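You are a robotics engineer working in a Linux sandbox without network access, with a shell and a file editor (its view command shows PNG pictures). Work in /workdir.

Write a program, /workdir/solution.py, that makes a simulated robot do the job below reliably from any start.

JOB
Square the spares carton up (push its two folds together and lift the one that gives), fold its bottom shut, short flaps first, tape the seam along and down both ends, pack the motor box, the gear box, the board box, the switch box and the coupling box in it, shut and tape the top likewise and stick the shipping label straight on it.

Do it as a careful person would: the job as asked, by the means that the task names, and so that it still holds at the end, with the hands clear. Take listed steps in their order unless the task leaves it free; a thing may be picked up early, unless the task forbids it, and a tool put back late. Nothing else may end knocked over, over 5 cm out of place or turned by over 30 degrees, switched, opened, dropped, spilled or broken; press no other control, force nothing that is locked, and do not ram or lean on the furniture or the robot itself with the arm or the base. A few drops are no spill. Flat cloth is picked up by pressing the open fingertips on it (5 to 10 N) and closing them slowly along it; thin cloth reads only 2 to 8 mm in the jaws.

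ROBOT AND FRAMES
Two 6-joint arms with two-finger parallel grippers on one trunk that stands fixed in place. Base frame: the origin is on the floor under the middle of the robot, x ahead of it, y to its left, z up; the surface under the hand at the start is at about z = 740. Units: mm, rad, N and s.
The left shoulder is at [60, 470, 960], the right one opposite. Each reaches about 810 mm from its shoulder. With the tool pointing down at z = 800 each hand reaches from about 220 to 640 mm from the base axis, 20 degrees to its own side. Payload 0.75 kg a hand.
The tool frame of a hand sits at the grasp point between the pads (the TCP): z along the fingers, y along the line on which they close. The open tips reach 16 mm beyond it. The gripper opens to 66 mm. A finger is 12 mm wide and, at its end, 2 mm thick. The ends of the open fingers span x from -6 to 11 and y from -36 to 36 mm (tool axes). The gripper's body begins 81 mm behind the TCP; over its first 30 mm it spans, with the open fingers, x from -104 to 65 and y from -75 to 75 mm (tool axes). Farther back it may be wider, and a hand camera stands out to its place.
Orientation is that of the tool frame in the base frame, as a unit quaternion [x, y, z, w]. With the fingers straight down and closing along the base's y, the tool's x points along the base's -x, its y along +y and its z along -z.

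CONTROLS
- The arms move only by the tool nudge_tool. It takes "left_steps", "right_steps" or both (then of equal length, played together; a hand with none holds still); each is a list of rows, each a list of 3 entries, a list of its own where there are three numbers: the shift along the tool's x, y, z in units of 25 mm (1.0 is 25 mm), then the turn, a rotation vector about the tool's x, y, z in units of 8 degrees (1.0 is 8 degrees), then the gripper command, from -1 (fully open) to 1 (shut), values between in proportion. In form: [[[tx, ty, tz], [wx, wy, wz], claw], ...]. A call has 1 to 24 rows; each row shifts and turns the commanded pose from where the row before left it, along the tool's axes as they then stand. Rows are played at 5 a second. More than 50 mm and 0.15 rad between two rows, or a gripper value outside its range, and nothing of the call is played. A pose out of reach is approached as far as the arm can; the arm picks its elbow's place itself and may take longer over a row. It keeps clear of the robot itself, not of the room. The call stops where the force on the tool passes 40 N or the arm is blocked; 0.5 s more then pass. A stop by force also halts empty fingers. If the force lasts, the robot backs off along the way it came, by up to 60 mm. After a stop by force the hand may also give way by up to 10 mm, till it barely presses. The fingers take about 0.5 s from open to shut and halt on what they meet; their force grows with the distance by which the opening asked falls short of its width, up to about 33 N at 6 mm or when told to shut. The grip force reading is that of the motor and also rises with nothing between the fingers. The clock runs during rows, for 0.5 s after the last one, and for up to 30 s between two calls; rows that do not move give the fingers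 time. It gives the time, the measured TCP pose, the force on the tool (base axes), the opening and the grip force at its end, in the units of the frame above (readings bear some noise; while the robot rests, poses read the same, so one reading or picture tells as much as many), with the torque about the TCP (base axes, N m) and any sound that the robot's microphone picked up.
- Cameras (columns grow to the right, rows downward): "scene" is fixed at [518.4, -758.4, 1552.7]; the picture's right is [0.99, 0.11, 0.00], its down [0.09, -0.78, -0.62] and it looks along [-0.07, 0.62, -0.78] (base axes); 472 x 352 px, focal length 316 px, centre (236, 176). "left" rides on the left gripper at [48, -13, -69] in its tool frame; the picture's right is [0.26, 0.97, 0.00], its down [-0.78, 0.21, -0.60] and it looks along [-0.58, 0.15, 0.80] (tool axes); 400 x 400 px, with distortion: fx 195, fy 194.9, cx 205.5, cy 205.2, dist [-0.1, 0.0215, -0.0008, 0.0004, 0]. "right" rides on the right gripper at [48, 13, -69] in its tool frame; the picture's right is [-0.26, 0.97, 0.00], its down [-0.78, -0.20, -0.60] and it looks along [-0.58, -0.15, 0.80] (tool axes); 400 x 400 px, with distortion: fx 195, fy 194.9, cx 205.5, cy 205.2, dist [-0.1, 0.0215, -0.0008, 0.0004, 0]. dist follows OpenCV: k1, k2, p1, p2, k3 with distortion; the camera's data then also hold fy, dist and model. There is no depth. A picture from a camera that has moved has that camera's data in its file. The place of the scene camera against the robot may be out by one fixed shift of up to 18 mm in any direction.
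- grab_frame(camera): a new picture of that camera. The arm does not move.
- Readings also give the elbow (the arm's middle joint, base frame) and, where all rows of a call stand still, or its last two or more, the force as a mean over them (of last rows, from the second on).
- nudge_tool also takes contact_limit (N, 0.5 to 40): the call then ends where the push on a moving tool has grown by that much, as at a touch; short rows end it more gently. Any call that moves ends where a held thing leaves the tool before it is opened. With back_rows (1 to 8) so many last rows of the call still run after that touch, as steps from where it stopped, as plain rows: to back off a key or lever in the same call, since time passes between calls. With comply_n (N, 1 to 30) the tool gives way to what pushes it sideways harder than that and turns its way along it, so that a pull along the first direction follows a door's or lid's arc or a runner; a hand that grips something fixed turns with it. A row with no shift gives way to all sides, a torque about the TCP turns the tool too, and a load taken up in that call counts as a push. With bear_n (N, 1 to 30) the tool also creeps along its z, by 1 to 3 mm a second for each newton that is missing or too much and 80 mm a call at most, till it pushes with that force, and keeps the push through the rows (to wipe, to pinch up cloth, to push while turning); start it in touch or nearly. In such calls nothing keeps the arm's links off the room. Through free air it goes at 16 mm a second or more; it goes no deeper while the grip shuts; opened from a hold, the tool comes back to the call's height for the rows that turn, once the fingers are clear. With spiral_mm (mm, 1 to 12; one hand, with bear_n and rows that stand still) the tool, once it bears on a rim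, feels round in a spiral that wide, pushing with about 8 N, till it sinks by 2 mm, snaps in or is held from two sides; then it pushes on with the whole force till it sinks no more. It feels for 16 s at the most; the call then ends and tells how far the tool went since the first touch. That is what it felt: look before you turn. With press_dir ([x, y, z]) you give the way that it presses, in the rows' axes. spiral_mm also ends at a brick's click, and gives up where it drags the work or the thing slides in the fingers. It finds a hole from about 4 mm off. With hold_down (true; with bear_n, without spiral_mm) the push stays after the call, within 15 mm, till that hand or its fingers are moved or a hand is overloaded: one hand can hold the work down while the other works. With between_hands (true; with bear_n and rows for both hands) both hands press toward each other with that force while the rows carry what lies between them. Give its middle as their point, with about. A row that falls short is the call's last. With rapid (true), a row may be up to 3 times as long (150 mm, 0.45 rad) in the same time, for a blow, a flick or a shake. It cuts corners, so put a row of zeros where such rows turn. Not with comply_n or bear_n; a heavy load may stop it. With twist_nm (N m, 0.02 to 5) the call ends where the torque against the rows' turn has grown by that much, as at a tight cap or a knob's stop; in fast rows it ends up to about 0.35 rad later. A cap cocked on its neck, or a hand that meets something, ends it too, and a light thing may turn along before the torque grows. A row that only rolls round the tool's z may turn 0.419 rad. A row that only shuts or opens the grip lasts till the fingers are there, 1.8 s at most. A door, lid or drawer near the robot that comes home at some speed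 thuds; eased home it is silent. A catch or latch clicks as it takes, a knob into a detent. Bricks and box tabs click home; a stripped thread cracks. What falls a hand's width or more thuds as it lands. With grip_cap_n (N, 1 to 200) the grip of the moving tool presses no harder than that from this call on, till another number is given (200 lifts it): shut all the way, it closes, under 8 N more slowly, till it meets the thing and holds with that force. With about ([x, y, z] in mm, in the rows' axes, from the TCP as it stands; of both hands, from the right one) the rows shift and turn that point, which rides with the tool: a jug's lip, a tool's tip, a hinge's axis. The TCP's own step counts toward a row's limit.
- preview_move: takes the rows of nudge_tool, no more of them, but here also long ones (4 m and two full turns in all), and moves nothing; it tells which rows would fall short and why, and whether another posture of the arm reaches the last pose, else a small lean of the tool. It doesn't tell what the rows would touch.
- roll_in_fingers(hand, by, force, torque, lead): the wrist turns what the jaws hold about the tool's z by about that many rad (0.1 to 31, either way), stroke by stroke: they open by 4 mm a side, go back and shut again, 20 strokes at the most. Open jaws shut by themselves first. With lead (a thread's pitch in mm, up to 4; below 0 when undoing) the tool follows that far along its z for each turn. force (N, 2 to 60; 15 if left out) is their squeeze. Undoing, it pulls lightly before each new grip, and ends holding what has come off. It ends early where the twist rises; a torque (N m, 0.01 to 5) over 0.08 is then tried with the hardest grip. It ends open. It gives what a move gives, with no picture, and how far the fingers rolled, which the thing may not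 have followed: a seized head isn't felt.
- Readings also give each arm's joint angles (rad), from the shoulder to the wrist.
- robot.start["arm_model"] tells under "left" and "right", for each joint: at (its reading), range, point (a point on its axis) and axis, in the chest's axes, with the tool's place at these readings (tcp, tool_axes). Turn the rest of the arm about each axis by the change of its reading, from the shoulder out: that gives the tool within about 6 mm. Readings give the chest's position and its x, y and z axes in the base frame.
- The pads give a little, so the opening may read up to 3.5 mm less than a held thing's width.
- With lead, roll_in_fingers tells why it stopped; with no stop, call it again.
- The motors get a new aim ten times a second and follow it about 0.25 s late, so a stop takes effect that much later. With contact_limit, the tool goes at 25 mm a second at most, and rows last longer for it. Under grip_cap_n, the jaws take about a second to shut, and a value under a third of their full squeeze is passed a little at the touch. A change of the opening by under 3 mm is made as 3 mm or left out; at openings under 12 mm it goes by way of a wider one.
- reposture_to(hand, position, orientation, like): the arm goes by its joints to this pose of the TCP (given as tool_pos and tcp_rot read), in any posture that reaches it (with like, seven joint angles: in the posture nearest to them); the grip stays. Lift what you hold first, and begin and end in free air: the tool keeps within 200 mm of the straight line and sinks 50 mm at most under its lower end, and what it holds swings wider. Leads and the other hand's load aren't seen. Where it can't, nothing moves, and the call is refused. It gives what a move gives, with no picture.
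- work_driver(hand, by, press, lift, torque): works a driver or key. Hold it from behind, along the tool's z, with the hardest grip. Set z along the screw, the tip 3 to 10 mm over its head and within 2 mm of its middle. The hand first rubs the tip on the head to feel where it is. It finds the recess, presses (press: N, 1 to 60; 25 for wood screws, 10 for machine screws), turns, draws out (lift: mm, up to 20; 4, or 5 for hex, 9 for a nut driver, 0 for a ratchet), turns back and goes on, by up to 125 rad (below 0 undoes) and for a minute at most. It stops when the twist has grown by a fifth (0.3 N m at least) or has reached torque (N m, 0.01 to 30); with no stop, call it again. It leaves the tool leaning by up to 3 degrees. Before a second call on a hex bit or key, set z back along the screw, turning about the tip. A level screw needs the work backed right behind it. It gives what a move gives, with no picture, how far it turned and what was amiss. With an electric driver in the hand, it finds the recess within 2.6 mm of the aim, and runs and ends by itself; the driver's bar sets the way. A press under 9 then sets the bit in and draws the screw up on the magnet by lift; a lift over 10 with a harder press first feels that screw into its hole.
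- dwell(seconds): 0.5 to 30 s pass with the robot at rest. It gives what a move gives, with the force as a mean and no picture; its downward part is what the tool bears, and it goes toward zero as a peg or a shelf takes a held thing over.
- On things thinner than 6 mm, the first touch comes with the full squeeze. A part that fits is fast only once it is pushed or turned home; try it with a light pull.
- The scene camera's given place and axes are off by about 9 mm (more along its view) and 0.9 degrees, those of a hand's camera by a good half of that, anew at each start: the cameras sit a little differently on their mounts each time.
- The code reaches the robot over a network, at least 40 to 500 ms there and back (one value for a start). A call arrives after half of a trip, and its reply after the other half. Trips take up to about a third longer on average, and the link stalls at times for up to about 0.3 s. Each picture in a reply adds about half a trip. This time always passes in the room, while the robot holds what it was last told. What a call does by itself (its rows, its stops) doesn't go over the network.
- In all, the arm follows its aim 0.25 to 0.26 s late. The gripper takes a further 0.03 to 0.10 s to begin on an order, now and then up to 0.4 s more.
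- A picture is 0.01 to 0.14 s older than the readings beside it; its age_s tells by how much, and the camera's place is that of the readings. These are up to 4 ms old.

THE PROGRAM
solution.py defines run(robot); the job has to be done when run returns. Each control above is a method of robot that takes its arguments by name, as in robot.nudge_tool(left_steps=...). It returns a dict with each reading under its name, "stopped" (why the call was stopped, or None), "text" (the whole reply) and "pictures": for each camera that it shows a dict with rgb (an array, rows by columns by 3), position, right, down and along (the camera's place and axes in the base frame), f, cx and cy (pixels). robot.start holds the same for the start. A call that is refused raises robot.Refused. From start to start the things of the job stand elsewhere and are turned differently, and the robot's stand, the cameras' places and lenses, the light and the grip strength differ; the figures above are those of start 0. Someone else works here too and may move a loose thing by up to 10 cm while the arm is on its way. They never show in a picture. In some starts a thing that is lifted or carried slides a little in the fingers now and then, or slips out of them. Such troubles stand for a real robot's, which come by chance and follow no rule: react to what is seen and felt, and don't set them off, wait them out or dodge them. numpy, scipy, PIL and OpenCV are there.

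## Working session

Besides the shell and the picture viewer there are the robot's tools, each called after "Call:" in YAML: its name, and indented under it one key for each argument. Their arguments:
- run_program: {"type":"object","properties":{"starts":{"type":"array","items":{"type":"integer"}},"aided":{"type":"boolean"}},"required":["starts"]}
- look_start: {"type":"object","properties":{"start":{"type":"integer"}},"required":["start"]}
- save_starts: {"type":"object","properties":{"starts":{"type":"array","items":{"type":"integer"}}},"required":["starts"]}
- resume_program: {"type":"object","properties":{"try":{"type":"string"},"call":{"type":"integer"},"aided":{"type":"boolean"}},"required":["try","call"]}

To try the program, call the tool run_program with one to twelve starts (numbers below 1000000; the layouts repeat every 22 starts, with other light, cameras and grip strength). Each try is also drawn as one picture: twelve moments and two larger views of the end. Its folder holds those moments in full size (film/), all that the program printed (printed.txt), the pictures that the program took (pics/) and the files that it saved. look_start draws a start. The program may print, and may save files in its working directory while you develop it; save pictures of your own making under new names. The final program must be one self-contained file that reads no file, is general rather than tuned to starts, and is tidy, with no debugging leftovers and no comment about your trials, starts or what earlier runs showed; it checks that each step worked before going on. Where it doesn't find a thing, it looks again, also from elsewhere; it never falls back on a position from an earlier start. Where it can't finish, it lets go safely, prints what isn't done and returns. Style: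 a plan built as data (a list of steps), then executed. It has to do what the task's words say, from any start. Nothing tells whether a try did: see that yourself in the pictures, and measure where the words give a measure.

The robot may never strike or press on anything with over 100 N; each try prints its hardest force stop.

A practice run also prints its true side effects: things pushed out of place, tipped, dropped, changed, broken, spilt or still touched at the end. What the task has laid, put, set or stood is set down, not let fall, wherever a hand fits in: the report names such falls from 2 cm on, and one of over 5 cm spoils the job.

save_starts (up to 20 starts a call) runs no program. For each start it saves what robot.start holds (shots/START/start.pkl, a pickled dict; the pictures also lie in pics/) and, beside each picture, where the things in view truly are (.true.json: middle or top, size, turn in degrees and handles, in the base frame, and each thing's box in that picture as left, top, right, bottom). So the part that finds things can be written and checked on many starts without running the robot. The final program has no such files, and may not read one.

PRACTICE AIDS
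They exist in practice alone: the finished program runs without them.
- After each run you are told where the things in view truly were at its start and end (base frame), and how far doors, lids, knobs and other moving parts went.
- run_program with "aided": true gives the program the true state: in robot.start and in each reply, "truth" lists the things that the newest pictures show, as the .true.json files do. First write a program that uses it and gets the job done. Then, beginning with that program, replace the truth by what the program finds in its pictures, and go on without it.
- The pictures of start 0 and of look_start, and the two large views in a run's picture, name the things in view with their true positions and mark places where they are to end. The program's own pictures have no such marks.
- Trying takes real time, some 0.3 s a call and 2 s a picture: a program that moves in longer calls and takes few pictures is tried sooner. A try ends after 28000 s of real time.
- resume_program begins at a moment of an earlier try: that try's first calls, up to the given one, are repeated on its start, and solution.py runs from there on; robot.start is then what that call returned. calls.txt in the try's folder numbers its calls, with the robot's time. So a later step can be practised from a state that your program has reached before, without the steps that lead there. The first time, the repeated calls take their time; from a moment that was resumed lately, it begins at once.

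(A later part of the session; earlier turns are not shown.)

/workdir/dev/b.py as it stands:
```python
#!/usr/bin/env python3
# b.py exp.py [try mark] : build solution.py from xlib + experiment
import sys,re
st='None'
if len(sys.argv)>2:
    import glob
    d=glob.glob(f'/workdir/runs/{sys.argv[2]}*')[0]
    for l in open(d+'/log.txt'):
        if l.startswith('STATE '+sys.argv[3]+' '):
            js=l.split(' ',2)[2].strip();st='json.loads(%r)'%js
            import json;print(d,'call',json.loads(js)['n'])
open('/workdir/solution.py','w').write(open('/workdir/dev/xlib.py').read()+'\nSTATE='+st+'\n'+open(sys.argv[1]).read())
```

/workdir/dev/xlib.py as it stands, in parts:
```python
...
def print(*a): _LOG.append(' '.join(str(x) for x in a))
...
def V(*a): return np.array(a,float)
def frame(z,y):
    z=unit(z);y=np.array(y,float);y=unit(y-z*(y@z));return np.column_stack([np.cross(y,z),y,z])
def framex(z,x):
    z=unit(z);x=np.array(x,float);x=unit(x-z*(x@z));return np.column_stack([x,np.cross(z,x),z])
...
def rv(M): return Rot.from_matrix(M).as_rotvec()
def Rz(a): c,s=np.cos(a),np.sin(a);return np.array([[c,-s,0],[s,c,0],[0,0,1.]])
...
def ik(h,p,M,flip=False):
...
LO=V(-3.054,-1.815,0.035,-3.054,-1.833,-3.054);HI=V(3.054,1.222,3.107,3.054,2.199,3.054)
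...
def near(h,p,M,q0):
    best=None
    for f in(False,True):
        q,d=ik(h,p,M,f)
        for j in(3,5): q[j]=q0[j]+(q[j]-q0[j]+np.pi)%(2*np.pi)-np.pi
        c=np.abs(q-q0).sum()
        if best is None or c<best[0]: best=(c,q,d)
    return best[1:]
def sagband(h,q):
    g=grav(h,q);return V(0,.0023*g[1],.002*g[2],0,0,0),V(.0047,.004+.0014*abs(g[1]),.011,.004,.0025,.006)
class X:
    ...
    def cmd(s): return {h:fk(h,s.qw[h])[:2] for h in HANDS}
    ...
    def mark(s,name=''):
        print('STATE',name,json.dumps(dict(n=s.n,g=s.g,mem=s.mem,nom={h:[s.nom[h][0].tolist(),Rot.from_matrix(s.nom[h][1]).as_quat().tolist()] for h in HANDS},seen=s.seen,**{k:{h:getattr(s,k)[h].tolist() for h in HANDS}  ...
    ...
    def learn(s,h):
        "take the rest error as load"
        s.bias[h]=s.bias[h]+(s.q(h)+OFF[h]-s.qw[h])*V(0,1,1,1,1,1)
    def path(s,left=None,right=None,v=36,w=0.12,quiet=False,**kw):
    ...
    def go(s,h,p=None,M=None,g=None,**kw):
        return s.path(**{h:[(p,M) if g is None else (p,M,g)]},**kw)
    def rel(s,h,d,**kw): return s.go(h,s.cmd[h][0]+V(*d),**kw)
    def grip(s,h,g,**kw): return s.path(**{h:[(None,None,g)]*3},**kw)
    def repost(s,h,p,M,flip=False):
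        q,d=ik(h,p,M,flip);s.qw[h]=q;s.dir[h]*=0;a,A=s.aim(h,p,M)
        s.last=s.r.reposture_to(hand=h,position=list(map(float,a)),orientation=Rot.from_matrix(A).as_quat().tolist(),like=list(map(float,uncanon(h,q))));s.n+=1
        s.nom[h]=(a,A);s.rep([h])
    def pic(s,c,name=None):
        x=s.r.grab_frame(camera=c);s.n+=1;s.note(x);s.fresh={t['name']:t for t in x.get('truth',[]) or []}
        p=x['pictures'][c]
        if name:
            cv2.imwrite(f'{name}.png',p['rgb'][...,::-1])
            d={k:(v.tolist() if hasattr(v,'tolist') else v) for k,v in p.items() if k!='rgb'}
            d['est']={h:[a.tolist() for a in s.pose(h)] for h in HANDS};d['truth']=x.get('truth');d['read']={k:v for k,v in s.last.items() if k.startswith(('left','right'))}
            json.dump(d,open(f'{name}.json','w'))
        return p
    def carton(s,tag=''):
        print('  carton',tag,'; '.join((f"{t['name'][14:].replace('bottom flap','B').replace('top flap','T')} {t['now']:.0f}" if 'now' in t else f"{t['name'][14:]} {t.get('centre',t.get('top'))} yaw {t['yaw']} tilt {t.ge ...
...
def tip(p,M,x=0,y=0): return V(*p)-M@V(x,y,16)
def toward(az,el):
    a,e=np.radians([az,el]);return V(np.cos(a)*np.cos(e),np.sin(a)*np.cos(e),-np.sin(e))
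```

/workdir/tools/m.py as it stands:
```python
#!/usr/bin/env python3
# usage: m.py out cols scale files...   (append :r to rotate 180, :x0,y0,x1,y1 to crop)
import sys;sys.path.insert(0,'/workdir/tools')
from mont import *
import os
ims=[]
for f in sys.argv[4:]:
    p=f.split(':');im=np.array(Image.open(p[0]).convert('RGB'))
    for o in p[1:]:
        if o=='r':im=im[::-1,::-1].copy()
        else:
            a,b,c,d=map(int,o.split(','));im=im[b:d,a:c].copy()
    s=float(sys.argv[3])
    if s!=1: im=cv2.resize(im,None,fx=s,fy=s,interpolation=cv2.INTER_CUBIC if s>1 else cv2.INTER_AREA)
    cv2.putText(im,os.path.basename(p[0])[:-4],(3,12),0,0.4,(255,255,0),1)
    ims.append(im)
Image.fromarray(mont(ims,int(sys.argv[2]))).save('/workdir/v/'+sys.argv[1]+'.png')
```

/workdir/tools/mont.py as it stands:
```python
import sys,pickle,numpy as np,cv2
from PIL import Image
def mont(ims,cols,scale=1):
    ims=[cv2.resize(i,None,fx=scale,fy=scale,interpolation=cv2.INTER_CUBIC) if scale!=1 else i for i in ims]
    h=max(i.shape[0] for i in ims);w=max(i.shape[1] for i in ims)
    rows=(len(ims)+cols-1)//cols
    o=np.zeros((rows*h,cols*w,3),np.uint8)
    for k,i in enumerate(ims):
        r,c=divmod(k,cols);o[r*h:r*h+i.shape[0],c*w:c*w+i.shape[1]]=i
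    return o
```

Call:
resume_program:
  try: "022_start1"
  call: 17
  aided: true

```text
start 1: the program ran to its end; ended at 44 s after 12 calls; force stops 0; side effects: sc carton right is still touched; sc coupling box is still touched; picture: runs/023_start1/film.png
truly, at the start (base frame, mm): motor box middle [375.0, 85.0, 763.0], turned -87.0 degrees; spares carton inside top [445.0, -125.0, 828.0], turned -90.0 degrees; gear box middle [424.0, 287.0, 756.0], turned 179.0 degrees; board box middle [484.0, 161.0, 751.0], turned 162.0 degrees; switch box middle [553.0, 245.0, 753.0], turned -156.0 degrees; coupling box middle [508.0, 78.0, 755.0], turned 30.0 degrees; shipping label middle [645.0, 175.0, 815.0], turned -90.0 degrees; spares carton left bottom flap middle [400.0, -90.0, 749.0], turned to 0.0 degrees (shut 90.0, open 0.0); spares carton front bottom flap middle [396.0, -125.0, 742.0], turned to 0.0 degrees (shut 90.0, open 0.0); spares carton left wall middle [490.0, -90.0, 749.0], turned to 2.0 degrees (shut 90.0, open 0.0); spares carton back bottom flap middle [396.0, -295.0, 752.0], turned to 0.0 degrees (shut 90.0, open 0.0); spares carton right bottom flap middle [400.0, -330.0, 745.0], turned to -0.0 degrees (shut 90.0, open 0.0); spares carton back wall middle [490.0, -295.0, 752.0], turned to 178.0 degrees (shut 90.0, open 0.0); spares carton left top flap middle [580.0, -90.0, 749.0], turned to 0.0 degrees (shut 90.0, open 0.0); spares carton front top flap middle [584.0, -125.0, 742.0], turned to 0.0 degrees (shut 90.0, open 0.0); spares carton right wall middle [490.0, -330.0, 745.0], turned to 2.0 degrees (shut 90.0, open 0.0)
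truly, at the end (base frame, mm): motor box middle [375.0, 85.0, 763.0], turned -87.0 degrees; gear box middle [424.0, 287.0, 756.0], turned 179.0 degrees; board box middle [484.0, 161.0, 751.0], turned 162.0 degrees; switch box middle [553.0, 245.0, 753.0], turned -156.0 degrees; coupling box middle [515.0, 74.0, 755.0], turned 26.0 degrees; shipping label middle [645.0, 175.0, 815.0], turned -90.0 degrees; spares carton right wall middle [497.0, -261.0, 829.0], turned to 87.1 degrees (shut 90.0, open 0.0); spares carton left bottom flap middle [413.0, -15.0, 829.0], turned to 0.0 degrees (shut 90.0, open 0.0); spares carton left top flap middle [593.0, -19.0, 829.0], turned to 0.0 degrees (shut 90.0, open 0.0); spares carton right bottom flap middle [407.0, -259.0, 828.0], turned to -0.0 degrees (shut 90.0, open 0.0); spares carton back wall middle [500.0, -143.0, 915.0], turned to 92.9 degrees (shut 90.0, open 0.0); spares carton right top flap middle [587.0, -263.0, 828.0], turned to -0.0 degrees (shut 90.0, open 0.0); spares carton back bottom flap middle [406.0, -141.0, 915.0], turned to 0.0 degrees (shut 90.0, open 0.0); spares carton back top flap middle [594.0, -145.0, 915.0], turned to 0.0 degrees (shut 90.0, open 0.0); spares carton front bottom flap middle [406.0, -133.0, 742.0], turned to 0.6 degrees (shut 90.0, open 0.0); spares carton front top flap middle [594.0, -137.0, 742.0], turned to 0.8 degrees (shut 90.0, open 0.0)
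truly, parts that move: spares carton left bottom flap turns from 90 (shut) to 0 (open) degrees: 0 at the start, 0 to 0 on the way, 0 at the end; spares carton front bottom flap turns from 90 (shut) to 0 (open) degrees: 0 at the start, 0 to 0.6 on the way, 0.6 at the end; spares carton left wall turns from 90 (shut) to 0 (open) degrees: 2 at the start, 2 to 107.7 on the way, 87.1 at the end; spares carton back bottom flap turns from 90 (shut) to 0 (open) degrees: 0 at the start, 0 to 0 on the way, 0 at the end; spares carton right bottom flap turns from 90 (shut) to 0 (open) degrees: -0 at the start, -0 to -0 on the way, -0 at the end; spares carton back wall turns from 90 (shut) to 0 (open) degrees: 178 at the start, 72.3 to 178 on the way, 92.9 at the end; spares carton left top flap turns from 90 (shut) to 0 (open) degrees: 0 at the start, 0 to 0 on the way, 0 at the end; spares carton front top flap turns from 90 (shut) to 0 (open) degrees: 0 at the start, 0 to 0.8 on the way, 0.8 at the end
```

```bash
cd /workdir; dev/p 023 200; cd runs/023_start1; python3 ../../tools/m.py a 4 1 s50.png s90.png s100.png s100r.png
```

```text
/workdir/runs/023_start1
#18 l at [497.8  15.1 754.7] e [8.4 5.9 5.4] r [ 0.  -0.   0.3] F [-16.4  16.4  16.2] g 0.0 
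#18 r at [ 491.2 -358.1  886. ] e [  6.2 -12.    4.8] r [-0.5 -0.4 -0.9] F [ 1.  -5.2 -2. ] g 0.0 
  carton 50 back wall 126; left wall 54; right wall 54
#20 r at [ 490.5 -245.1  924.2] e [ 5.5 -3.2  3.2] r [-0.1 -0.4 -0.3] F [-8.1 -8.5  1.7] g 0.0 
  carton 90 back wall 85; left wall 95; right wall 95
#22 r at [ 485.3 -283.   919.8] e [ 0.3 -1.2 -1.1] r [0.  0.3 0.2] F [11.   5.4 -1.1] g 0.0 
  carton rel back wall 97; left wall 83; right wall 83
#24 r at [ 491.5 -223.3  917.9] e [  6.5 -10.9  -0.5] r [-0.4  0.4 -0.7] F [-11.2 -11.5  -1.7] g 0.0 
  carton 100 back wall 72; left wall 108; right wall 108
#26 r at [ 485.1 -272.9  919.5] e [ 0.1 -0.5  1.1] r [0.1 0.3 0. ] F [9.3 5.7 1. ] g 0.0 
  carton rel back wall 92; left wall 88; right wall 88
  carton rel back wall 93; left wall 87; right wall 87
```

View /workdir/v/a.png

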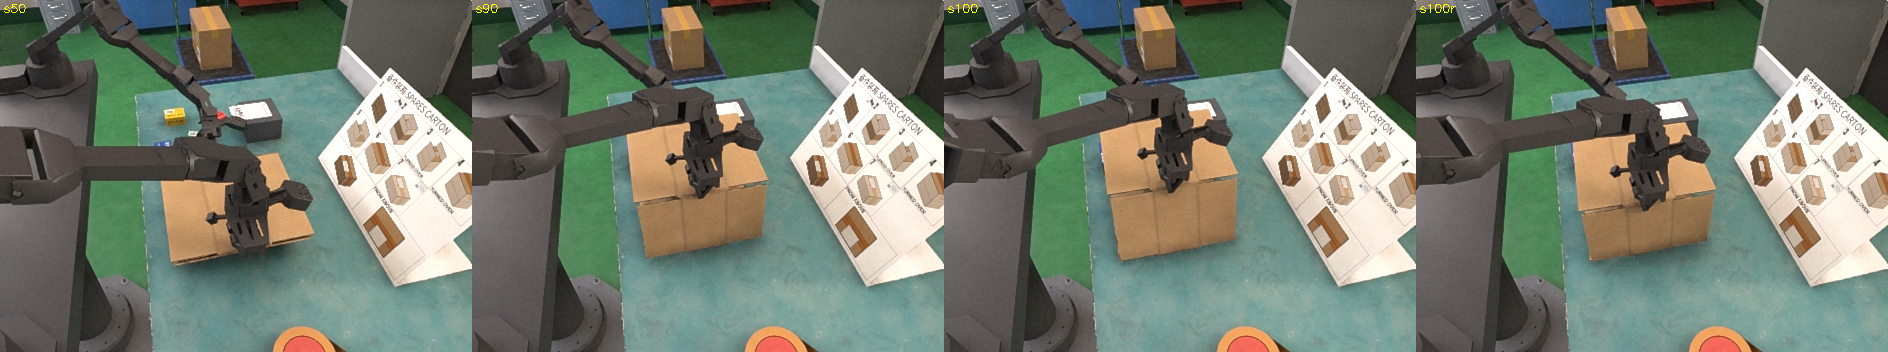

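```bash
cd /workdir; cat > dev/e7.py <<'E'
def main(x):
    c=V(500,-133,740);u=V(0,-1,0);v=V(1,0,0)
    MR=x.cmd['right'][1];lo=lambda p,M:tip(p,M,2)
    def arc(a,lead=0): t=np.radians(a);return lo(c+u*(120+170*np.cos(t)-lead+8)+Z*(170*np.sin(t)-8)-v*5,MR)
    x.path(right=[(arc(a,-15),MR) for a in(70,55,45)],v=12);x.pic('scene','s0');x.carton('rel')
    x.r.dwell(seconds=10);x.n+=1;x.pic('scene');x.carton('rel')
    x.mark('free')
    x.go('left',None,frame(toward(-90,33),-u))
    for top in(110,125):
        x.path(right=[(arc(a),MR) for a in range(50,top+1,15)],v=12);x.pic('scene',f's{top}');x.carton(top)
        x.path(right=[(arc(a,-15),MR) for a in range(top-15,49,-15)],v=12);x.pic('scene',f's{top}r');x.carton('rel')
    x.mark('sq')
E
python3 dev/b.py dev/e7.py 023 end
```

```text
/workdir/runs/023_start1 call 29
```

Call:
resume_program:
  try: "023_start1"
  call: 29
  aided: true

```text
start 1: the program ran to its end; ended at 78 s after 13 calls; force stops 0; side effects: sc carton back is still touched; sc coupling box is still touched; picture: runs/024_start1/film.png
truly, at the start (base frame, mm): motor box middle [375.0, 85.0, 763.0], turned -87.0 degrees; spares carton inside top [445.0, -125.0, 828.0], turned -90.0 degrees; gear box middle [424.0, 287.0, 756.0], turned 179.0 degrees; board box middle [484.0, 161.0, 751.0], turned 162.0 degrees; switch box middle [553.0, 245.0, 753.0], turned -156.0 degrees; coupling box middle [508.0, 78.0, 755.0], turned 30.0 degrees; shipping label middle [645.0, 175.0, 815.0], turned -90.0 degrees; spares carton left bottom flap middle [400.0, -90.0, 749.0], turned to 0.0 degrees (shut 90.0, open 0.0); spares carton front bottom flap middle [396.0, -125.0, 742.0], turned to 0.0 degrees (shut 90.0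, open 0.0); spares carton left wall middle [490.0, -90.0, 749.0], turned to 2.0 degrees (shut 90.0, open 0.0); spares carton back bottom flap middle [396.0, -295.0, 752.0], turned to 0.0 degrees (shut 90.0, open 0.0); spares carton right bottom flap middle [400.0, -330.0, 745.0], turned to -0.0 degrees (shut 90.0, open 0.0); spares carton back wall middle [490.0, -295.0, 752.0], turned to 178.0 degrees (shut 90.0, open 0.0); spares carton left top flap middle [580.0, -90.0, 749.0], turned to 0.0 degrees (shut 90.0, open 0.0); spares carton front top flap middle [584.0, -125.0, 742.0], turned to 0.0 degrees (shut 90.0, open 0.0); spares carton right wall middle [490.0, -330.0, 745.0], turned to 2.0 degrees (shut 90.0, open 0.0)
truly, at the end (base frame, mm): spares carton middle [507.0, -154.0, 742.0], turned -90.0 degrees; motor box middle [375.0, 85.0, 763.0], turned -87.0 degrees; gear box middle [424.0, 287.0, 756.0], turned 179.0 degrees; board box middle [485.0, 167.0, 751.0], turned 168.0 degrees; switch box middle [553.0, 245.0, 753.0], turned -156.0 degrees; coupling box middle [518.0, 70.0, 756.0], turned 28.0 degrees; shipping label middle [645.0, 175.0, 815.0], turned -90.0 degrees; spares carton right wall middle [508.0, -333.0, 805.0], turned to 47.5 degrees (shut 90.0, open 0.0); spares carton left wall middle [506.0, -90.0, 808.0], turned to 47.5 degrees (shut 90.0, open 0.0); spares carton back wall middle [507.0, -269.0, 871.0], turned to 132.5 degrees (shut 90.0, open 0.0); spares carton right bottom flap middle [418.0, -333.0, 805.0], turned to -0.0 degrees (shut 90.0, open 0.0); spares carton right top flap middle [598.0, -332.0, 805.0], turned to -0.0 degrees (shut 90.0, open 0.0); spares carton left bottom flap middle [417.0, -90.0, 808.0], turned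 to 0.0 degrees (shut 90.0, open 0.0); spares carton left top flap middle [596.0, -89.0, 808.0], turned to 0.0 degrees (shut 90.0, open 0.0); spares carton back bottom flap middle [413.0, -269.0, 871.0], turned to 0.0 degrees (shut 90.0, open 0.0); spares carton back top flap middle [601.0, -268.0, 871.0], turned to 0.0 degrees (shut 90.0, open 0.0)
truly, parts that move: spares carton left bottom flap turns from 90 (shut) to 0 (open) degrees: 0 at the start, 0 to 0 on the way, 0 at the end; spares carton front bottom flap turns from 90 (shut) to 0 (open) degrees: 0 at the start, 0 to 1.2 on the way, 1.2 at the end; spares carton left wall turns from 90 (shut) to 0 (open) degrees: 2 at the start, 2 to 135 on the way, 47.5 at the end; spares carton back bottom flap turns from 90 (shut) to 0 (open) degrees: 0 at the start, 0 to 0 on the way, 0 at the end; spares carton right bottom flap turns from 90 (shut) to 0 (open) degrees: -0 at the start, -0 to -0 on the way, -0 at the end; spares carton back wall turns from 90 (shut) to 0 (open) degrees: 178 at the start, 45 to 178 on the way, 132.5 at the end; spares carton left top flap turns from 90 (shut) to 0 (open) degrees: 0 at the start, 0 to 0 on the way, 0 at the end; spares carton front top flap turns from 90 (shut) to 0 (open) degrees: 0 at the start, 0 to 1.3 on the way, 1.1 at the end
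```

```bash
cd /workdir; dev/p 024 200
```

```text
/workdir/runs/024_start1
#30 r at [ 497.  -394.7  866.3] e [-0.   0.4 -1.9] r [-0.2  0.3  0.6] F [0.8 1.  3. ] g 0.0 
  carton rel  [501.0, -135.0, 742.0] yaw -91.0 tilt 0; back wall 142; left wall 38; right wall 38
  carton rel  [501.0, -135.0, 742.0] yaw -91.0 tilt 0; back wall 142; left wall 38; right wall 38
#34 l at [498.7  10.3 761.8] e [ 9.3  1.  12.5] r [-0.6 -1.2  0.2] F [ 3.7 -1.4 11.1] g 0.0 
#35 r at [ 503.8 -203.2  923. ] e [ 6.8 -1.4 15.3] r [ 0.7 -1.5  0. ] F [-7.5 -6.4  9.8] g 0.0 
  carton 110  [504.0, -134.0, 743.0] yaw -89.0 tilt 1; back wall 71; left wall 109; right wall 109
#37 r at [ 498.1 -382.5  881.3] e [1.1 1.7 3.2] r [0.  0.1 0.5] F [5.2 2.  0.9] g 0.0 
  carton rel  [504.0, -134.0, 742.0] yaw -90.0 tilt 0; back wall 137; left wall 43; right wall 43
#39 r at [ 508.2 -186.7  895.2] e [ 11.2 -24.4   8. ] r [-1.3  0.1 -2. ] F [-12.5 -17.8   9. ] g 0.0 
  carton 125  [509.0, -172.0, 755.0] yaw -88.0 tilt 6; back wall 45; left wall 135; right wall 135
#41 r at [ 500.8 -395.2  887.7] e [  3.8 -11.    9.5] r [-0.4 -0.6 -0.5] F [ 0.  -1.8  5.9] g 0.0 
  carton rel  [507.0, -155.0, 742.0] yaw -90.0 tilt 0; back wall 132; left wall 48; right wall 48
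```

```bash
cd /workdir; cat > dev/e7.py <<'E'
def main(x):
    c=V(507,-155,740);u=V(0,-1,0);v=V(1,0,0)
    MR=x.cmd['right'][1];lo=lambda p,M:tip(p,M,2)
    def arc(a,lead=0): t=np.radians(a);return lo(c+u*(120+170*np.cos(t)-lead+8)+Z*(170*np.sin(t)-8)-v*5,MR)
    for a in(40,30,20):
        x.path(right=[(arc(a,-15),MR)],v=12);x.pic('scene');x.carton(a)
    x.rel('right',[0,-20,100]);x.pic('scene');x.carton('rel')
    x.r.dwell(seconds=10);x.n+=1;x.pic('scene');x.carton('rel')
E
python3 dev/b.py dev/e7.py 024 end
```

```text
/workdir/runs/024_start1 call 42
```

Call:
resume_program:
  try: "024_start1"
  call: 42
  aided: true

```text
start 1: the program ran to its end; ended at 95 s after 10 calls; force stops 0; side effects: sc coupling box is still touched; picture: runs/025_start1/film.png
truly, at the start (base frame, mm): motor box middle [375.0, 85.0, 763.0], turned -87.0 degrees; spares carton inside top [445.0, -125.0, 828.0], turned -90.0 degrees; gear box middle [424.0, 287.0, 756.0], turned 179.0 degrees; board box middle [484.0, 161.0, 751.0], turned 162.0 degrees; switch box middle [553.0, 245.0, 753.0], turned -156.0 degrees; coupling box middle [508.0, 78.0, 755.0], turned 30.0 degrees; shipping label middle [645.0, 175.0, 815.0], turned -90.0 degrees; spares carton left bottom flap middle [400.0, -90.0, 749.0], turned to 0.0 degrees (shut 90.0, open 0.0); spares carton front bottom flap middle [396.0, -125.0, 742.0], turned to 0.0 degrees (shut 90.0, open 0.0); spares carton left wall middle [490.0, -90.0, 749.0], turned to 2.0 degrees (shut 90.0, open 0.0); spares carton back bottom flap middle [396.0, -295.0, 752.0], turned to 0.0 degrees (shut 90.0, open 0.0); spares carton right bottom flap middle [400.0, -330.0, 745.0], turned to -0.0 degrees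 (shut 90.0, open 0.0); spares carton back wall middle [490.0, -295.0, 752.0], turned to 178.0 degrees (shut 90.0, open 0.0); spares carton left top flap middle [580.0, -90.0, 749.0], turned to 0.0 degrees (shut 90.0, open 0.0); spares carton front top flap middle [584.0, -125.0, 742.0], turned to 0.0 degrees (shut 90.0, open 0.0); spares carton right wall middle [490.0, -330.0, 745.0], turned to 2.0 degrees (shut 90.0, open 0.0)
truly, at the end (base frame, mm): spares carton middle [508.0, -147.0, 742.0], turned -90.0 degrees; motor box middle [375.0, 85.0, 763.0], turned -87.0 degrees; gear box middle [424.0, 287.0, 756.0], turned 179.0 degrees; board box middle [485.0, 167.0, 751.0], turned 168.0 degrees; switch box middle [553.0, 245.0, 753.0], turned -156.0 degrees; coupling box middle [514.0, 68.0, 759.0], turned 27.0 degrees; shipping label middle [645.0, 175.0, 815.0], turned -90.0 degrees; spares carton left wall middle [508.0, -91.0, 799.0], turned to 39.4 degrees (shut 90.0, open 0.0); spares carton left bottom flap middle [418.0, -91.0, 799.0], turned to 0.0 degrees (shut 90.0, open 0.0); spares carton left top flap middle [598.0, -92.0, 799.0], turned to 0.0 degrees (shut 90.0, open 0.0); red tape gun middle [524.0, -546.0, 769.0], turned 10.0 degrees; spares carton right wall middle [507.0, -334.0, 796.0], turned to 39.4 degrees (shut 90.0, open 0.0); spares carton right top flap middle [597.0, -334.0, 796.0], turned to -0.0 degrees (shut 90.0, open 0.0); spares carton right bottom flap middle [417.0, -333.0, 796.0], turned to -0.0 degrees (shut 90.0, open 0.0); spares carton back wall middle [507.0, -278.0, 854.0], turned to 140.6 degrees (shut 90.0, open 0.0); spares carton back top flap middle [601.0, -278.0, 854.0], turned to 0.0 degrees (shut 90.0,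 open 0.0)
truly, parts that move: spares carton left bottom flap turns from 90 (shut) to 0 (open) degrees: 0 at the start, 0 to 0 on the way, 0 at the end; spares carton front bottom flap turns from 90 (shut) to 0 (open) degrees: 0 at the start, 0 to 1.2 on the way, 1.2 at the end; spares carton left wall turns from 90 (shut) to 0 (open) degrees: 2 at the start, 2 to 135 on the way, 39.4 at the end; spares carton back bottom flap turns from 90 (shut) to 0 (open) degrees: 0 at the start, 0 to 0 on the way, 0 at the end; spares carton right bottom flap turns from 90 (shut) to 0 (open) degrees: -0 at the start, -0 to -0 on the way, -0 at the end; spares carton back wall turns from 90 (shut) to 0 (open) degrees: 178 at the start, 45 to 178 on the way, 140.6 at the end; spares carton left top flap turns from 90 (shut) to 0 (open) degrees: 0 at the start, 0 to 0 on the way, 0 at the end; spares carton front top flap turns from 90 (shut) to 0 (open) degrees: 0 at the start, 0 to 1.3 on the way, 1.1 at the end
```

```bash
cd /workdir; dev/p 025 200
```

```text
/workdir/runs/025_start1
#43 r at [ 503.7 -427.2  856.6] e [-0.3 -0.1 -0.7] r [-0.1  0.5  0.6] F [-0.1  0.8  3.4] g 0.0 
  carton 40  [508.0, -147.0, 742.0] yaw -90.0 tilt 0; back wall 141; left wall 39; right wall 39
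#45 r at [ 502.8 -443.9  831.4] e [-1.2  0.3 -1.6] r [0.1 0.5 0.6] F [1.4 1.1 3.5] g 0.0 
  carton 30  [508.0, -147.0, 742.0] yaw -90.0 tilt 0; back wall 141; left wall 39; right wall 39
#47 r at [ 503.3 -457.1  805.3] e [-0.7 -0.5 -0.8] r [0.1 0.4 0.4] F [-0.5  0.2  3.3] g 0.0 
  carton 20  [508.0, -147.0, 742.0] yaw -90.0 tilt 0; back wall 141; left wall 39; right wall 39
#49 r at [ 503.1 -476.1  910.1] e [-0.9  0.5  4. ] r [ 0.4 -0.   0.3] F [ 0.7  0.7 -5.1] g 0.0 
  carton rel  [508.0, -147.0, 742.0] yaw -90.0 tilt 0; back wall 141; left wall 39; right wall 39
  carton rel  [508.0, -147.0, 742.0] yaw -90.0 tilt 0; back wall 141; left wall 39; right wall 39
```

```bash
cd /workdir
cat > dev/e7.py <<'E'
def main(x):
    x.rel('left',[0,30,60]);x.pic('scene');x.carton('left away')
    t=x.fresh.get('spares carton left bottom flap') or x.seen['spares carton left bottom flap'];print(t)
    H=V(450,-13,830)
    def pose(a,r=62):
        t=np.radians(a);p=H+V(-np.cos(t),-np.sin(t),0)*r+V(-np.sin(t),np.cos(t),0)*4
        M=framex(toward(-80+min(a,110)*.5,12),-Z);return tip(p,M,2),M
    x.go('left',*pose(-35));x.pic('scene','s0');x.carton()
    for top in(45,90,120):
        x.path(left=[pose(a) for a in range(0,top+1,15)],v=12);x.pic('scene',f's{top}');x.carton(top)
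        x.path(left=[pose(a) for a in range(top-15,-16,-15)],v=12);x.pic('scene',f's{top}r');x.carton('rel')
    x.mark('sq')
E
python3 dev/b.py dev/e7.py 023 90
```

```text
/workdir/runs/023_start1 call 21
```

Call:
resume_program:
  try: "023_start1"
  call: 21
  aided: true

```text
start 1: the program ran to its end; ended at 31 s after 4 calls; force stops 0; side effects: sc carton right is still touched; picture: runs/026_start1/film.png
truly, at the start (base frame, mm): motor box middle [375.0, 85.0, 763.0], turned -87.0 degrees; spares carton inside top [445.0, -125.0, 828.0], turned -90.0 degrees; gear box middle [424.0, 287.0, 756.0], turned 179.0 degrees; board box middle [484.0, 161.0, 751.0], turned 162.0 degrees; switch box middle [553.0, 245.0, 753.0], turned -156.0 degrees; coupling box middle [508.0, 78.0, 755.0], turned 30.0 degrees; shipping label middle [645.0, 175.0, 815.0], turned -90.0 degrees; spares carton left bottom flap middle [400.0, -90.0, 749.0], turned to 0.0 degrees (shut 90.0, open 0.0); spares carton front bottom flap middle [396.0, -125.0, 742.0], turned to 0.0 degrees (shut 90.0, open 0.0); spares carton left wall middle [490.0, -90.0, 749.0], turned to 2.0 degrees (shut 90.0, open 0.0); spares carton back bottom flap middle [396.0, -295.0, 752.0], turned to 0.0 degrees (shut 90.0, open 0.0); spares carton right bottom flap middle [400.0, -330.0, 745.0], turned to -0.0 degrees (shut 90.0, open 0.0); spares carton back wall middle [490.0, -295.0, 752.0], turned to 178.0 degrees (shut 90.0, open 0.0); spares carton left top flap middle [580.0, -90.0, 749.0], turned to 0.0 degrees (shut 90.0, open 0.0); spares carton front top flap middle [584.0, -125.0, 742.0], turned to 0.0 degrees (shut 90.0, open 0.0); spares carton right wall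 middle [490.0, -330.0, 745.0], turned to 2.0 degrees (shut 90.0, open 0.0)
truly, at the end (base frame, mm): spares carton middle [494.0, -122.0, 742.0], turned -88.0 degrees; coupling box middle [508.0, 81.0, 755.0], turned 24.0 degrees; shipping label middle [645.0, 175.0, 815.0], turned -90.0 degrees; spares carton left bottom flap middle [401.0, 2.0, 828.0], turned to 0.0 degrees (shut 90.0, open 0.0); spares carton right wall middle [497.0, -239.0, 829.0], turned to 92.9 degrees (shut 90.0, open 0.0); spares carton left wall middle [491.0, 4.0, 828.0], turned to 92.9 degrees (shut 90.0, open 0.0); spares carton right bottom flap middle [407.0, -242.0, 828.0], turned to -0.0 degrees (shut 90.0, open 0.0); spares carton back wall middle [494.0, -113.0, 915.0], turned to 87.1 degrees (shut 90.0, open 0.0); spares carton right top flap middle [587.0, -237.0, 828.0], turned to -0.0 degrees (shut 90.0, open 0.0); spares carton back bottom flap middle [400.0, -116.0, 915.0], turned to 0.0 degrees (shut 90.0, open 0.0); spares carton back top flap middle [588.0, -111.0, 915.0], turned to 0.0 degrees (shut 90.0, open 0.0); spares carton left top flap middle [581.0, 7.0, 828.0], turned to 0.0 degrees (shut 90.0, open 0.0); spares carton front bottom flap middle [400.0, -125.0, 742.0], turned to 0.1 degrees (shut 90.0, open 0.0); spares carton front top flap middle [588.0, -119.0, 742.0], turned to -0.0 degrees (shut 90.0, open 0.0); label feeder middle [671.0, 175.0, 777.0], turned -90.0 degrees; red tape gun middle [524.0, -546.0, 769.0], turned 10.0 degrees
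truly, parts that move: spares carton left bottom flap turns from 90 (shut) to 0 (open) degrees: 0 at the start, 0 to 0 on the way, 0 at the end; spares carton front bottom flap turns from 90 (shut) to 0 (open) degrees: 0 at the start, 0 to 0.2 on the way, 0.1 at the end; spares carton left wall turns from 90 (shut) to 0 (open) degrees: 2 at the start, 2 to 95.3 on the way, 92.9 at the end; spares carton back bottom flap turns from 90 (shut) to 0 (open) degrees: 0 at the start, 0 to 0 on the way, 0 at the end; spares carton right bottom flap turns from 90 (shut) to 0 (open) degrees: -0 at the start, -0 to -0 on the way, -0 at the end; spares carton back wall turns from 90 (shut) to 0 (open) degrees: 178 at the start, 84.7 to 178 on the way, 87.1 at the end; spares carton left top flap turns from 90 (shut) to 0 (open) degrees: 0 at the start, 0 to 0 on the way, 0 at the end; spares carton front top flap turns from 90 (shut) to 0 (open) degrees: 0 at the start, 0 to 0 on the way, -0 at the end
```

```bash
cd /workdir; dev/p 026 200; cd runs/026_start1; python3 ../../tools/m.py a 4 1 s0.png s90.png s120.png s120r.png
```

```text
/workdir/runs/026_start1
#22 l at [489.5  39.4 807.3] e [ 0.1  0.1 -1.9] r [ 0.5  0.1 -0.3] F [11.7 -6.8 -5.8] g 0.0 
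  carton left away  [494.0, -122.0, 742.0] yaw -88.0 tilt 0; back wall 87; left wall 93; right wall 93
{'name': 'spares carton left bottom flap', 'centre': [401.0, 1.0, 828.0], 'handles': [[366.0, 2.0, 856.0]], 'moves': 'turns', 'axis': [0.0, 0.05, 1.0], 'pivot': [444.0, 3.0, 828.0], 'now': 0.0, 'shut_
#24 l at [400.6  41.7 829.9] e [-2.9  0.7 -5.4] r [ 1.1  0.5 -0.3] F [-6.3  3.9  5.1] g 0.0 
  carton   [494.0, -122.0, 742.0] yaw -88.0 tilt 0; back wall 87; left wall 93; right wall 93
UNREACHABLE left [391.5 -33.9 835.3] 417.175408816709 [-0.95, 0.77, 1.82, -2.98, 0.82, 3.06]
stoppedTraceback (most recent call last):
  File "/workdir/runs/026_start1/../../tools/m.py", line 8, in <module>
    p=f.split(':');im=np.array(Image.open(p[0]).convert('RGB'))
                               ~~~~~~~~~~^^^^^^
    fp = builtins.open(filename, "rb")
FileNotFoundError: [Errno 2] No such file or directory: 's90.png'
```

View /workdir/v/a.png

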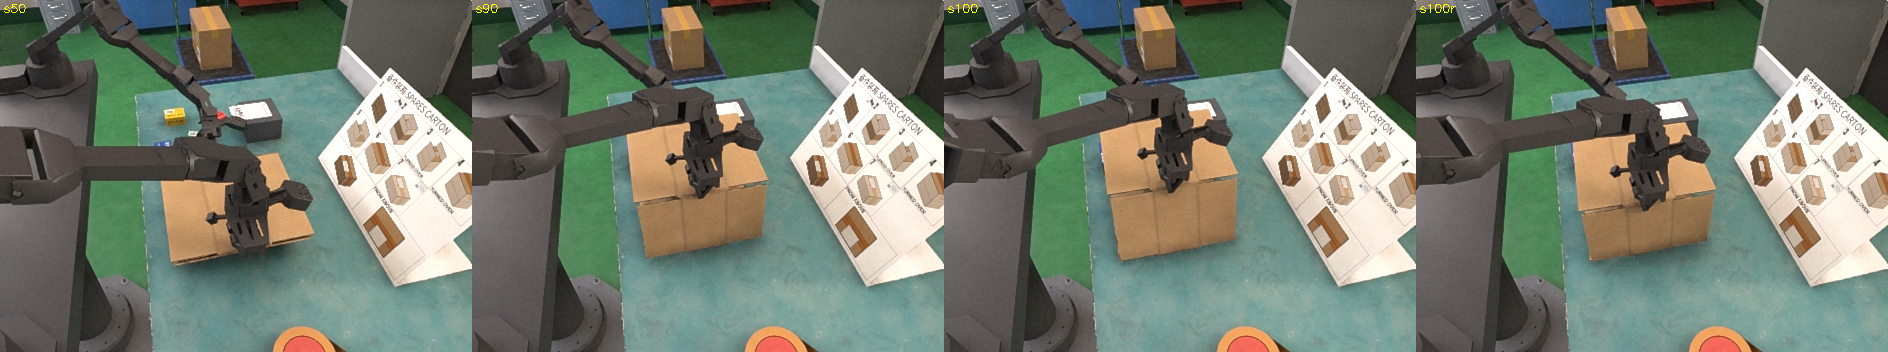

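```bash
cd /workdir; python3 - <<'E'
s=open('dev/xlib.py').read()
s=s.replace("    def pic(s,c,name=None):","""    def enter(s,h,poses,g=None,**kw):
        "go to poses[0] in a posture from which all the poses can be followed"
        P=[x[:2] for x in poses];m=margin(h,s.qw[h],[s.cmd[h]]+P)
        if m>.1: return s.go(h,*P[0],g,**kw)
        ms=[margin(h,ik(h,*P[0],f)[0],P) for f in(0,1)];print('  posture margins',round(m,2),np.round(ms,2).tolist())
        if max(ms)<0: raise Stop
        s.repost(h,*P[0],bool(np.argmax(ms)))
        if g is not None and g!=s.g[h]: s.grip(h,g,quiet=True)
    def pic(s,c,name=None):""")
s=s.replace("def sagband(","""def margin(h,q,P):
    m=9.
    for (p0,M0),(p1,M1) in zip([P[0]]+P[:-1],P):
        r=rv(M0.T@M1);n=int(max(1,np.ceil(np.linalg.norm(V(*p1)-p0)/36),np.ceil(np.linalg.norm(r)/.12)))
        for i in range(1,n+1):
            q1,d=near(h,p0+(V(*p1)-p0)*i/n,M0@Rot.from_rotvec(r*i/n).as_matrix(),q)
            m=min(m,(q1-LO).min(),(HI-q1).min(),(600-d)/50,abs(q1[4])-.1,(.42-np.abs(q1-q).max())*3);q=q1
    return m
def sagband(""")
open('dev/xlib.py','w').write(s)
E
cat > dev/e7.py <<'E'
def main(x):
    x.rel('left',[0,40,70]);x.pic('scene');x.carton('left away')
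    H=V(444,3,830)
    def pose(a,r=62):
        t=np.radians(a);p=H+V(-np.cos(t),-np.sin(t),0)*r+V(-np.sin(t),np.cos(t),0)*4
        M=framex(toward(-80+min(a,110)*.5,8),-Z);return tip(p,M,2),M
    x.enter('left',[(pose(-35)[0]+V(0,30,50),pose(-35)[1])]+[pose(a) for a in range(-35,121,15)]);x.go('left',*pose(-35));x.pic('scene','s0');x.carton()
    for top in(45,90,120):
        x.path(left=[pose(a) for a in range(0,top+1,15)],v=12);x.pic('scene',f's{top}');x.carton(top)
        x.path(left=[pose(a) for a in range(top-15,-16,-15)],v=12);x.pic('scene',f's{top}r');x.carton('rel')
    x.mark('sq')
E
python3 dev/b.py dev/e7.py 023 90
```

```text
/workdir/runs/023_start1 call 21
```

Call:
resume_program:
  try: "023_start1"
  call: 21
  aided: true

```text
start 1: the program ran to its end; ended at 54 s after 17 calls; force stops 0; side effects: sc motor box is still touched; sc carton right is still touched; picture: runs/027_start1/film.png
truly, at the start (base frame, mm): motor box middle [375.0, 85.0, 763.0], turned -87.0 degrees; spares carton inside top [445.0, -125.0, 828.0], turned -90.0 degrees; gear box middle [424.0, 287.0, 756.0], turned 179.0 degrees; board box middle [484.0, 161.0, 751.0], turned 162.0 degrees; switch box middle [553.0, 245.0, 753.0], turned -156.0 degrees; coupling box middle [508.0, 78.0, 755.0], turned 30.0 degrees; shipping label middle [645.0, 175.0, 815.0], turned -90.0 degrees; spares carton left bottom flap middle [400.0, -90.0, 749.0], turned to 0.0 degrees (shut 90.0, open 0.0); spares carton front bottom flap middle [396.0, -125.0, 742.0], turned to 0.0 degrees (shut 90.0, open 0.0); spares carton left wall middle [490.0, -90.0, 749.0], turned to 2.0 degrees (shut 90.0, open 0.0); spares carton back bottom flap middle [396.0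, -295.0, 752.0], turned to 0.0 degrees (shut 90.0, open 0.0); spares carton right bottom flap middle [400.0, -330.0, 745.0], turned to -0.0 degrees (shut 90.0, open 0.0); spares carton back wall middle [490.0, -295.0, 752.0], turned to 178.0 degrees (shut 90.0, open 0.0); spares carton left top flap middle [580.0, -90.0, 749.0], turned to 0.0 degrees (shut 90.0, open 0.0); spares carton front top flap middle [584.0, -125.0, 742.0], turned to 0.0 degrees (shut 90.0, open 0.0); spares carton right wall middle [490.0, -330.0, 745.0], turned to 2.0 degrees (shut 90.0, open 0.0)
truly, at the end (base frame, mm): spares carton middle [536.0, -124.0, 742.0], turned -107.0 degrees; motor box middle [375.0, 85.0, 763.0], turned -87.0 degrees; coupling box middle [511.0, 81.0, 755.0], turned 25.0 degrees; shipping label middle [645.0, 175.0, 815.0], turned -90.0 degrees; spares carton right wall middle [500.0, -238.0, 829.0], turned to 91.2 degrees (shut 90.0, open 0.0); spares carton left bottom flap middle [487.0, -5.0, 829.0], turned to 35.8 degrees (shut 90.0, open 0.0); spares carton right bottom flap middle [414.0, -211.0, 828.0], turned to -0.0 degrees (shut 90.0, open 0.0); spares carton back wall middle [537.0, -120.0, 915.0], turned to 88.8 degrees (shut 90.0, open 0.0); spares carton right top flap middle [586.0, -265.0, 829.0], turned to -0.0 degrees (shut 90.0, open 0.0); spares carton back bottom flap middle [447.0, -92.0, 916.0], turned to -1.3 degrees (shut 90.0, open 0.0); spares carton back top flap middle [626.0, -148.0, 916.0], turned to 0.0 degrees (shut 90.0, open 0.0); spares carton front bottom flap middle [446.0, -96.0, 742.0], turned to 0.2 degrees (shut 90.0, open 0.0); spares carton left wall middle [573.0, -6.0, 829.0], turned to 91.2 degrees (shut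 90.0, open 0.0); spares carton front top flap middle [625.0, -152.0, 742.0], turned to 0.1 degrees (shut 90.0, open 0.0); spares carton left top flap middle [659.0, -33.0, 829.0], turned to 0.0 degrees (shut 90.0, open 0.0); label feeder middle [671.0, 175.0, 777.0], turned -90.0 degrees
truly, parts that move: spares carton left bottom flap turns from 90 (shut) to 0 (open) degrees: 0 at the start, 0 to 71.6 on the way, 35.8 at the end; spares carton front bottom flap turns from 90 (shut) to 0 (open) degrees: 0 at the start, 0 to 0.2 on the way, 0.2 at the end; spares carton left wall turns from 90 (shut) to 0 (open) degrees: 2 at the start, 2 to 95.3 on the way, 91.2 at the end; spares carton back bottom flap turns from 90 (shut) to 0 (open) degrees: 0 at the start, -1.3 to 0 on the way, -1.3 at the end; spares carton right bottom flap turns from 90 (shut) to 0 (open) degrees: -0 at the start, -0 to -0 on the way, -0 at the end; spares carton back wall turns from 90 (shut) to 0 (open) degrees: 178 at the start, 84.7 to 178 on the way, 88.8 at the end; spares carton left top flap turns from 90 (shut) to 0 (open) degrees: 0 at the start, 0 to 0 on the way, 0 at the end; spares carton front top flap turns from 90 (shut) to 0 (open) degrees: 0 at the start, 0 to 0.1 on the way, 0.1 at the end
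```

```bash
cd /workdir; dev/p 027 200; cd runs/027_start1; python3 ../../tools/m.py a 4 1 s0.png s90.png s120.png s120r.png
```

```text
/workdir/runs/027_start1
#22 l at [488.1  50.3 817.3] e [-1.3  1.  -2. ] r [ 0.6  0.3 -0.3] F [11.6 -6.9 -5.6] g 0.0 
  carton left away  [496.0, -123.0, 742.0] yaw -89.0 tilt 0; back wall 87; left wall 93; right wall 93
  posture margins -1.01 [-1.01, 0.26]
#24 l at [397.2  85.6 876.7] e [-0.3 -1.7 -7.5] r [ 0.6  0.1 -0.1] F [ 8.6 -5.2 -7.6] g 0.0 
#25 l at [394.5  57.9 831.2] e [-3.   0.6 -3. ] r [ 0.6  0.2 -0.2] F [-5.9  4.5  5.8] g 0.0 
  carton   [496.0, -123.0, 742.0] yaw -89.0 tilt 0; back wall 87; left wall 93; right wall 93
#27 l at [390.6 -21.6 830.1] e [ 1.7  3.3 -4.1] r [0.7 0.2 0.1] F [-5.9 11.8  7.1] g 0.0 
  carton 45  [496.0, -123.0, 742.0] yaw -89.0 tilt 0; back wall 87; left B 42; left wall 93; right wall 93
#29 l at [384.   38.1 832. ] e [-0.5 -0.4 -2.2] r [0.5 0.2 0.1] F [-6.5  4.8  5.6] g 0.0 
  carton rel  [496.0, -123.0, 742.0] yaw -89.0 tilt 0; back wall 87; left B 18; left wall 93; right wall 93
#31 l at [424.1 -49.6 826.8] e [-3.1  0.5 -7.4] r [ 0.8  0.5 -0.2] F [-6.1 12.4  6.6] g 0.0 
  carton 90  [506.0, -125.0, 742.0] yaw -93.0 tilt 0; back wall 87; left B 72; left wall 93; right wall 93
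#33 l at [382.   35.5 832.3] e [-2.5 -2.9 -1.9] r [ 0.4  0.1 -0.1] F [-6.9  3.1  7. ] g 0.0 
  carton rel  [506.0, -124.0, 742.0] yaw -93.0 tilt 0; back wall 87; left B 35; left wall 93; right wall 93
#35 l at [457.9 -45.1 828.9] e [ 0.5  1.1 -5.3] r [ 0.4  0.5 -0.1] F [-4.6 10.6  6. ] g 0.0 
  carton 120  [536.0, -124.0, 742.0] yaw -107.0 tilt 0; back wall 89; left B 36; left wall 91; right wall 91
#37 l at [383.2  36.8 832.5] e [-1.3 -1.7 -1.7] r [ 0.3  0.3 -0. ] F [-8.2  4.2  7. ] g 0.0 
  carton rel  [536.0, -124.0, 742.0] yaw -107.0 tilt 0; back wall 89; left B 36; left wall 91; right wall 91
```

```bash
cd /workdir
cat > dev/e9.py <<'E'
TILT=np.radians(36)
MG=frame([np.sin(TILT),0,-np.cos(TILT)],[0,1,0]);PG=V(-48,-17,-3)   # tool in gun frame
ROLLER=V(141.5,-50.5,0)
def gun(p,P,psi):
    "tool pose for roller centre at p, pull azimuth P, handle elevation psi"
    a,s=np.radians([P,psi]);d=V(np.cos(a),np.sin(a),0);gx=-(d*np.cos(s)+Z*np.sin(s));gy=-d*np.sin(s)+Z*np.cos(s)
    G=np.column_stack([gx,gy,np.cross(gx,gy)]);return V(*p)+G@(PG-ROLLER),G@MG
def main(x):
    h='right';G=Rz(np.radians(10));c=V(524,-546,769)
    p,M=c+G@PG,G@MG
    x.enter(h,[(p+Z*100,M),(p,M)]);x.go(h,p+Z*40);x.go(h,p,v=10);x.pic(h,'g0');x.grip(h,1)
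    x.go(h,p+Z*120,v=10);x.pic(h,'g1');x.pic('scene','s1');print(x.fresh.get('red tape gun'))
    x.learn(h);x.mark('lifted')
    st=[gun([560,-300,900],180,40),gun([560,-300,770],180,40),gun([400,-300,770],180,40),gun([400,-300,770],180,90),gun([400,-300,770],180,135)]
    for s in st: print(s[0],[np.round(ik(h,*s,f)[0],2).tolist() for f in(0,1)])
    x.enter(h,st);x.learn(h);x.go(h,*st[0]);x.pic(h,'g2');x.pic('scene','s2');print(x.fresh.get('red tape gun'))
    x.mark('up')
E
python3 dev/b.py dev/e9.py
```

```text
(no output)
```

Call:
run_program:
  starts: [1]
  aided: true

```text
start 1: the program ran to its end; ended at 16 s after 12 calls; force stops 0; side effects: sc gun is still touched; picture: runs/028_start1/film.png
truly, at the start (base frame, mm): motor box middle [375.0, 85.0, 763.0], turned -87.0 degrees; spares carton inside top [445.0, -125.0, 828.0], turned -90.0 degrees; gear box middle [424.0, 287.0, 756.0], turned 179.0 degrees; board box middle [484.0, 161.0, 751.0], turned 162.0 degrees; switch box middle [553.0, 245.0, 753.0], turned -156.0 degrees; coupling box middle [508.0, 78.0, 755.0], turned 30.0 degrees; shipping label middle [645.0, 175.0, 815.0], turned -90.0 degrees; spares carton left bottom flap middle [400.0, -90.0, 749.0], turned to 0.0 degrees (shut 90.0, open 0.0); spares carton front bottom flap middle [396.0, -125.0, 742.0], turned to 0.0 degrees (shut 90.0, open 0.0); spares carton left wall middle [490.0, -90.0, 749.0], turned to 2.0 degrees (shut 90.0, open 0.0); spares carton back bottom flap middle [396.0, -295.0, 752.0], turned to 0.0 degrees (shut 90.0, open 0.0); spares carton right bottom flap middle [400.0, -330.0, 745.0], turned to -0.0 degrees (shut 90.0, open 0.0); spares carton back wall middle [490.0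, -295.0, 752.0], turned to 178.0 degrees (shut 90.0, open 0.0); spares carton left top flap middle [580.0, -90.0, 749.0], turned to 0.0 degrees (shut 90.0, open 0.0); spares carton front top flap middle [584.0, -125.0, 742.0], turned to 0.0 degrees (shut 90.0, open 0.0); spares carton right wall middle [490.0, -330.0, 745.0], turned to 2.0 degrees (shut 90.0, open 0.0)
truly, at the end (base frame, mm): motor box middle [375.0, 85.0, 763.0], turned -87.0 degrees; gear box middle [424.0, 287.0, 756.0], turned 179.0 degrees; board box middle [484.0, 161.0, 751.0], turned 162.0 degrees; switch box middle [553.0, 245.0, 753.0], turned -156.0 degrees; coupling box middle [508.0, 78.0, 755.0], turned 30.0 degrees; shipping label middle [645.0, 175.0, 815.0], turned -90.0 degrees; red tape gun middle [484.0, -300.0, 1033.0], turned 2.0 degrees; spares carton back bottom flap middle [396.0, -295.0, 752.0], turned to 0.0 degrees (shut 90.0, open 0.0); spares carton back wall middle [490.0, -295.0, 752.0], turned to 178.0 degrees (shut 90.0, open 0.0); spares carton right bottom flap middle [400.0, -330.0, 745.0], turned to -0.0 degrees (shut 90.0, open 0.0); spares carton right wall middle [490.0, -330.0, 745.0], turned to 2.0 degrees (shut 90.0, open 0.0); spares carton back top flap middle [584.0, -295.0, 752.0], turned to 0.0 degrees (shut 90.0, open 0.0); spares carton right top flap middle [580.0, -330.0, 745.0], turned to -0.0 degrees (shut 90.0, open 0.0); spares carton left bottom flap middle [400.0, -90.0, 749.0], turned to 0.0 degrees (shut 90.0, open 0.0); spares carton front bottom flap middle [396.0, -125.0, 742.0], turned to 0.0 degrees (shut 90.0, open 0.0); spares carton left wall middle [490.0, -90.0, 749.0], turned to 2.0 degrees (shut 90.0, open 0.0)
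truly, parts that move: spares carton left bottom flap turns from 90 (shut) to 0 (open) degrees: 0 at the start, 0 to 0 on the way, 0 at the end; spares carton front bottom flap turns from 90 (shut) to 0 (open) degrees: 0 at the start, 0 to 0 on the way, 0 at the end; spares carton left wall turns from 90 (shut) to 0 (open) degrees: 2 at the start, 2 to 2 on the way, 2 at the end; spares carton back bottom flap turns from 90 (shut) to 0 (open) degrees: 0 at the start, 0 to 0 on the way, 0 at the end; spares carton right bottom flap turns from 90 (shut) to 0 (open) degrees: -0 at the start, -0 to -0 on the way, -0 at the end; spares carton back wall turns from 90 (shut) to 0 (open) degrees: 178 at the start, 178 to 178 on the way, 178 at the end; spares carton left top flap turns from 90 (shut) to 0 (open) degrees: 0 at the start, 0 to 0 on the way, 0 at the end; spares carton front top flap turns from 90 (shut) to 0 (open) degrees: 0 at the start, 0 to 0 on the way, 0 at the end
```

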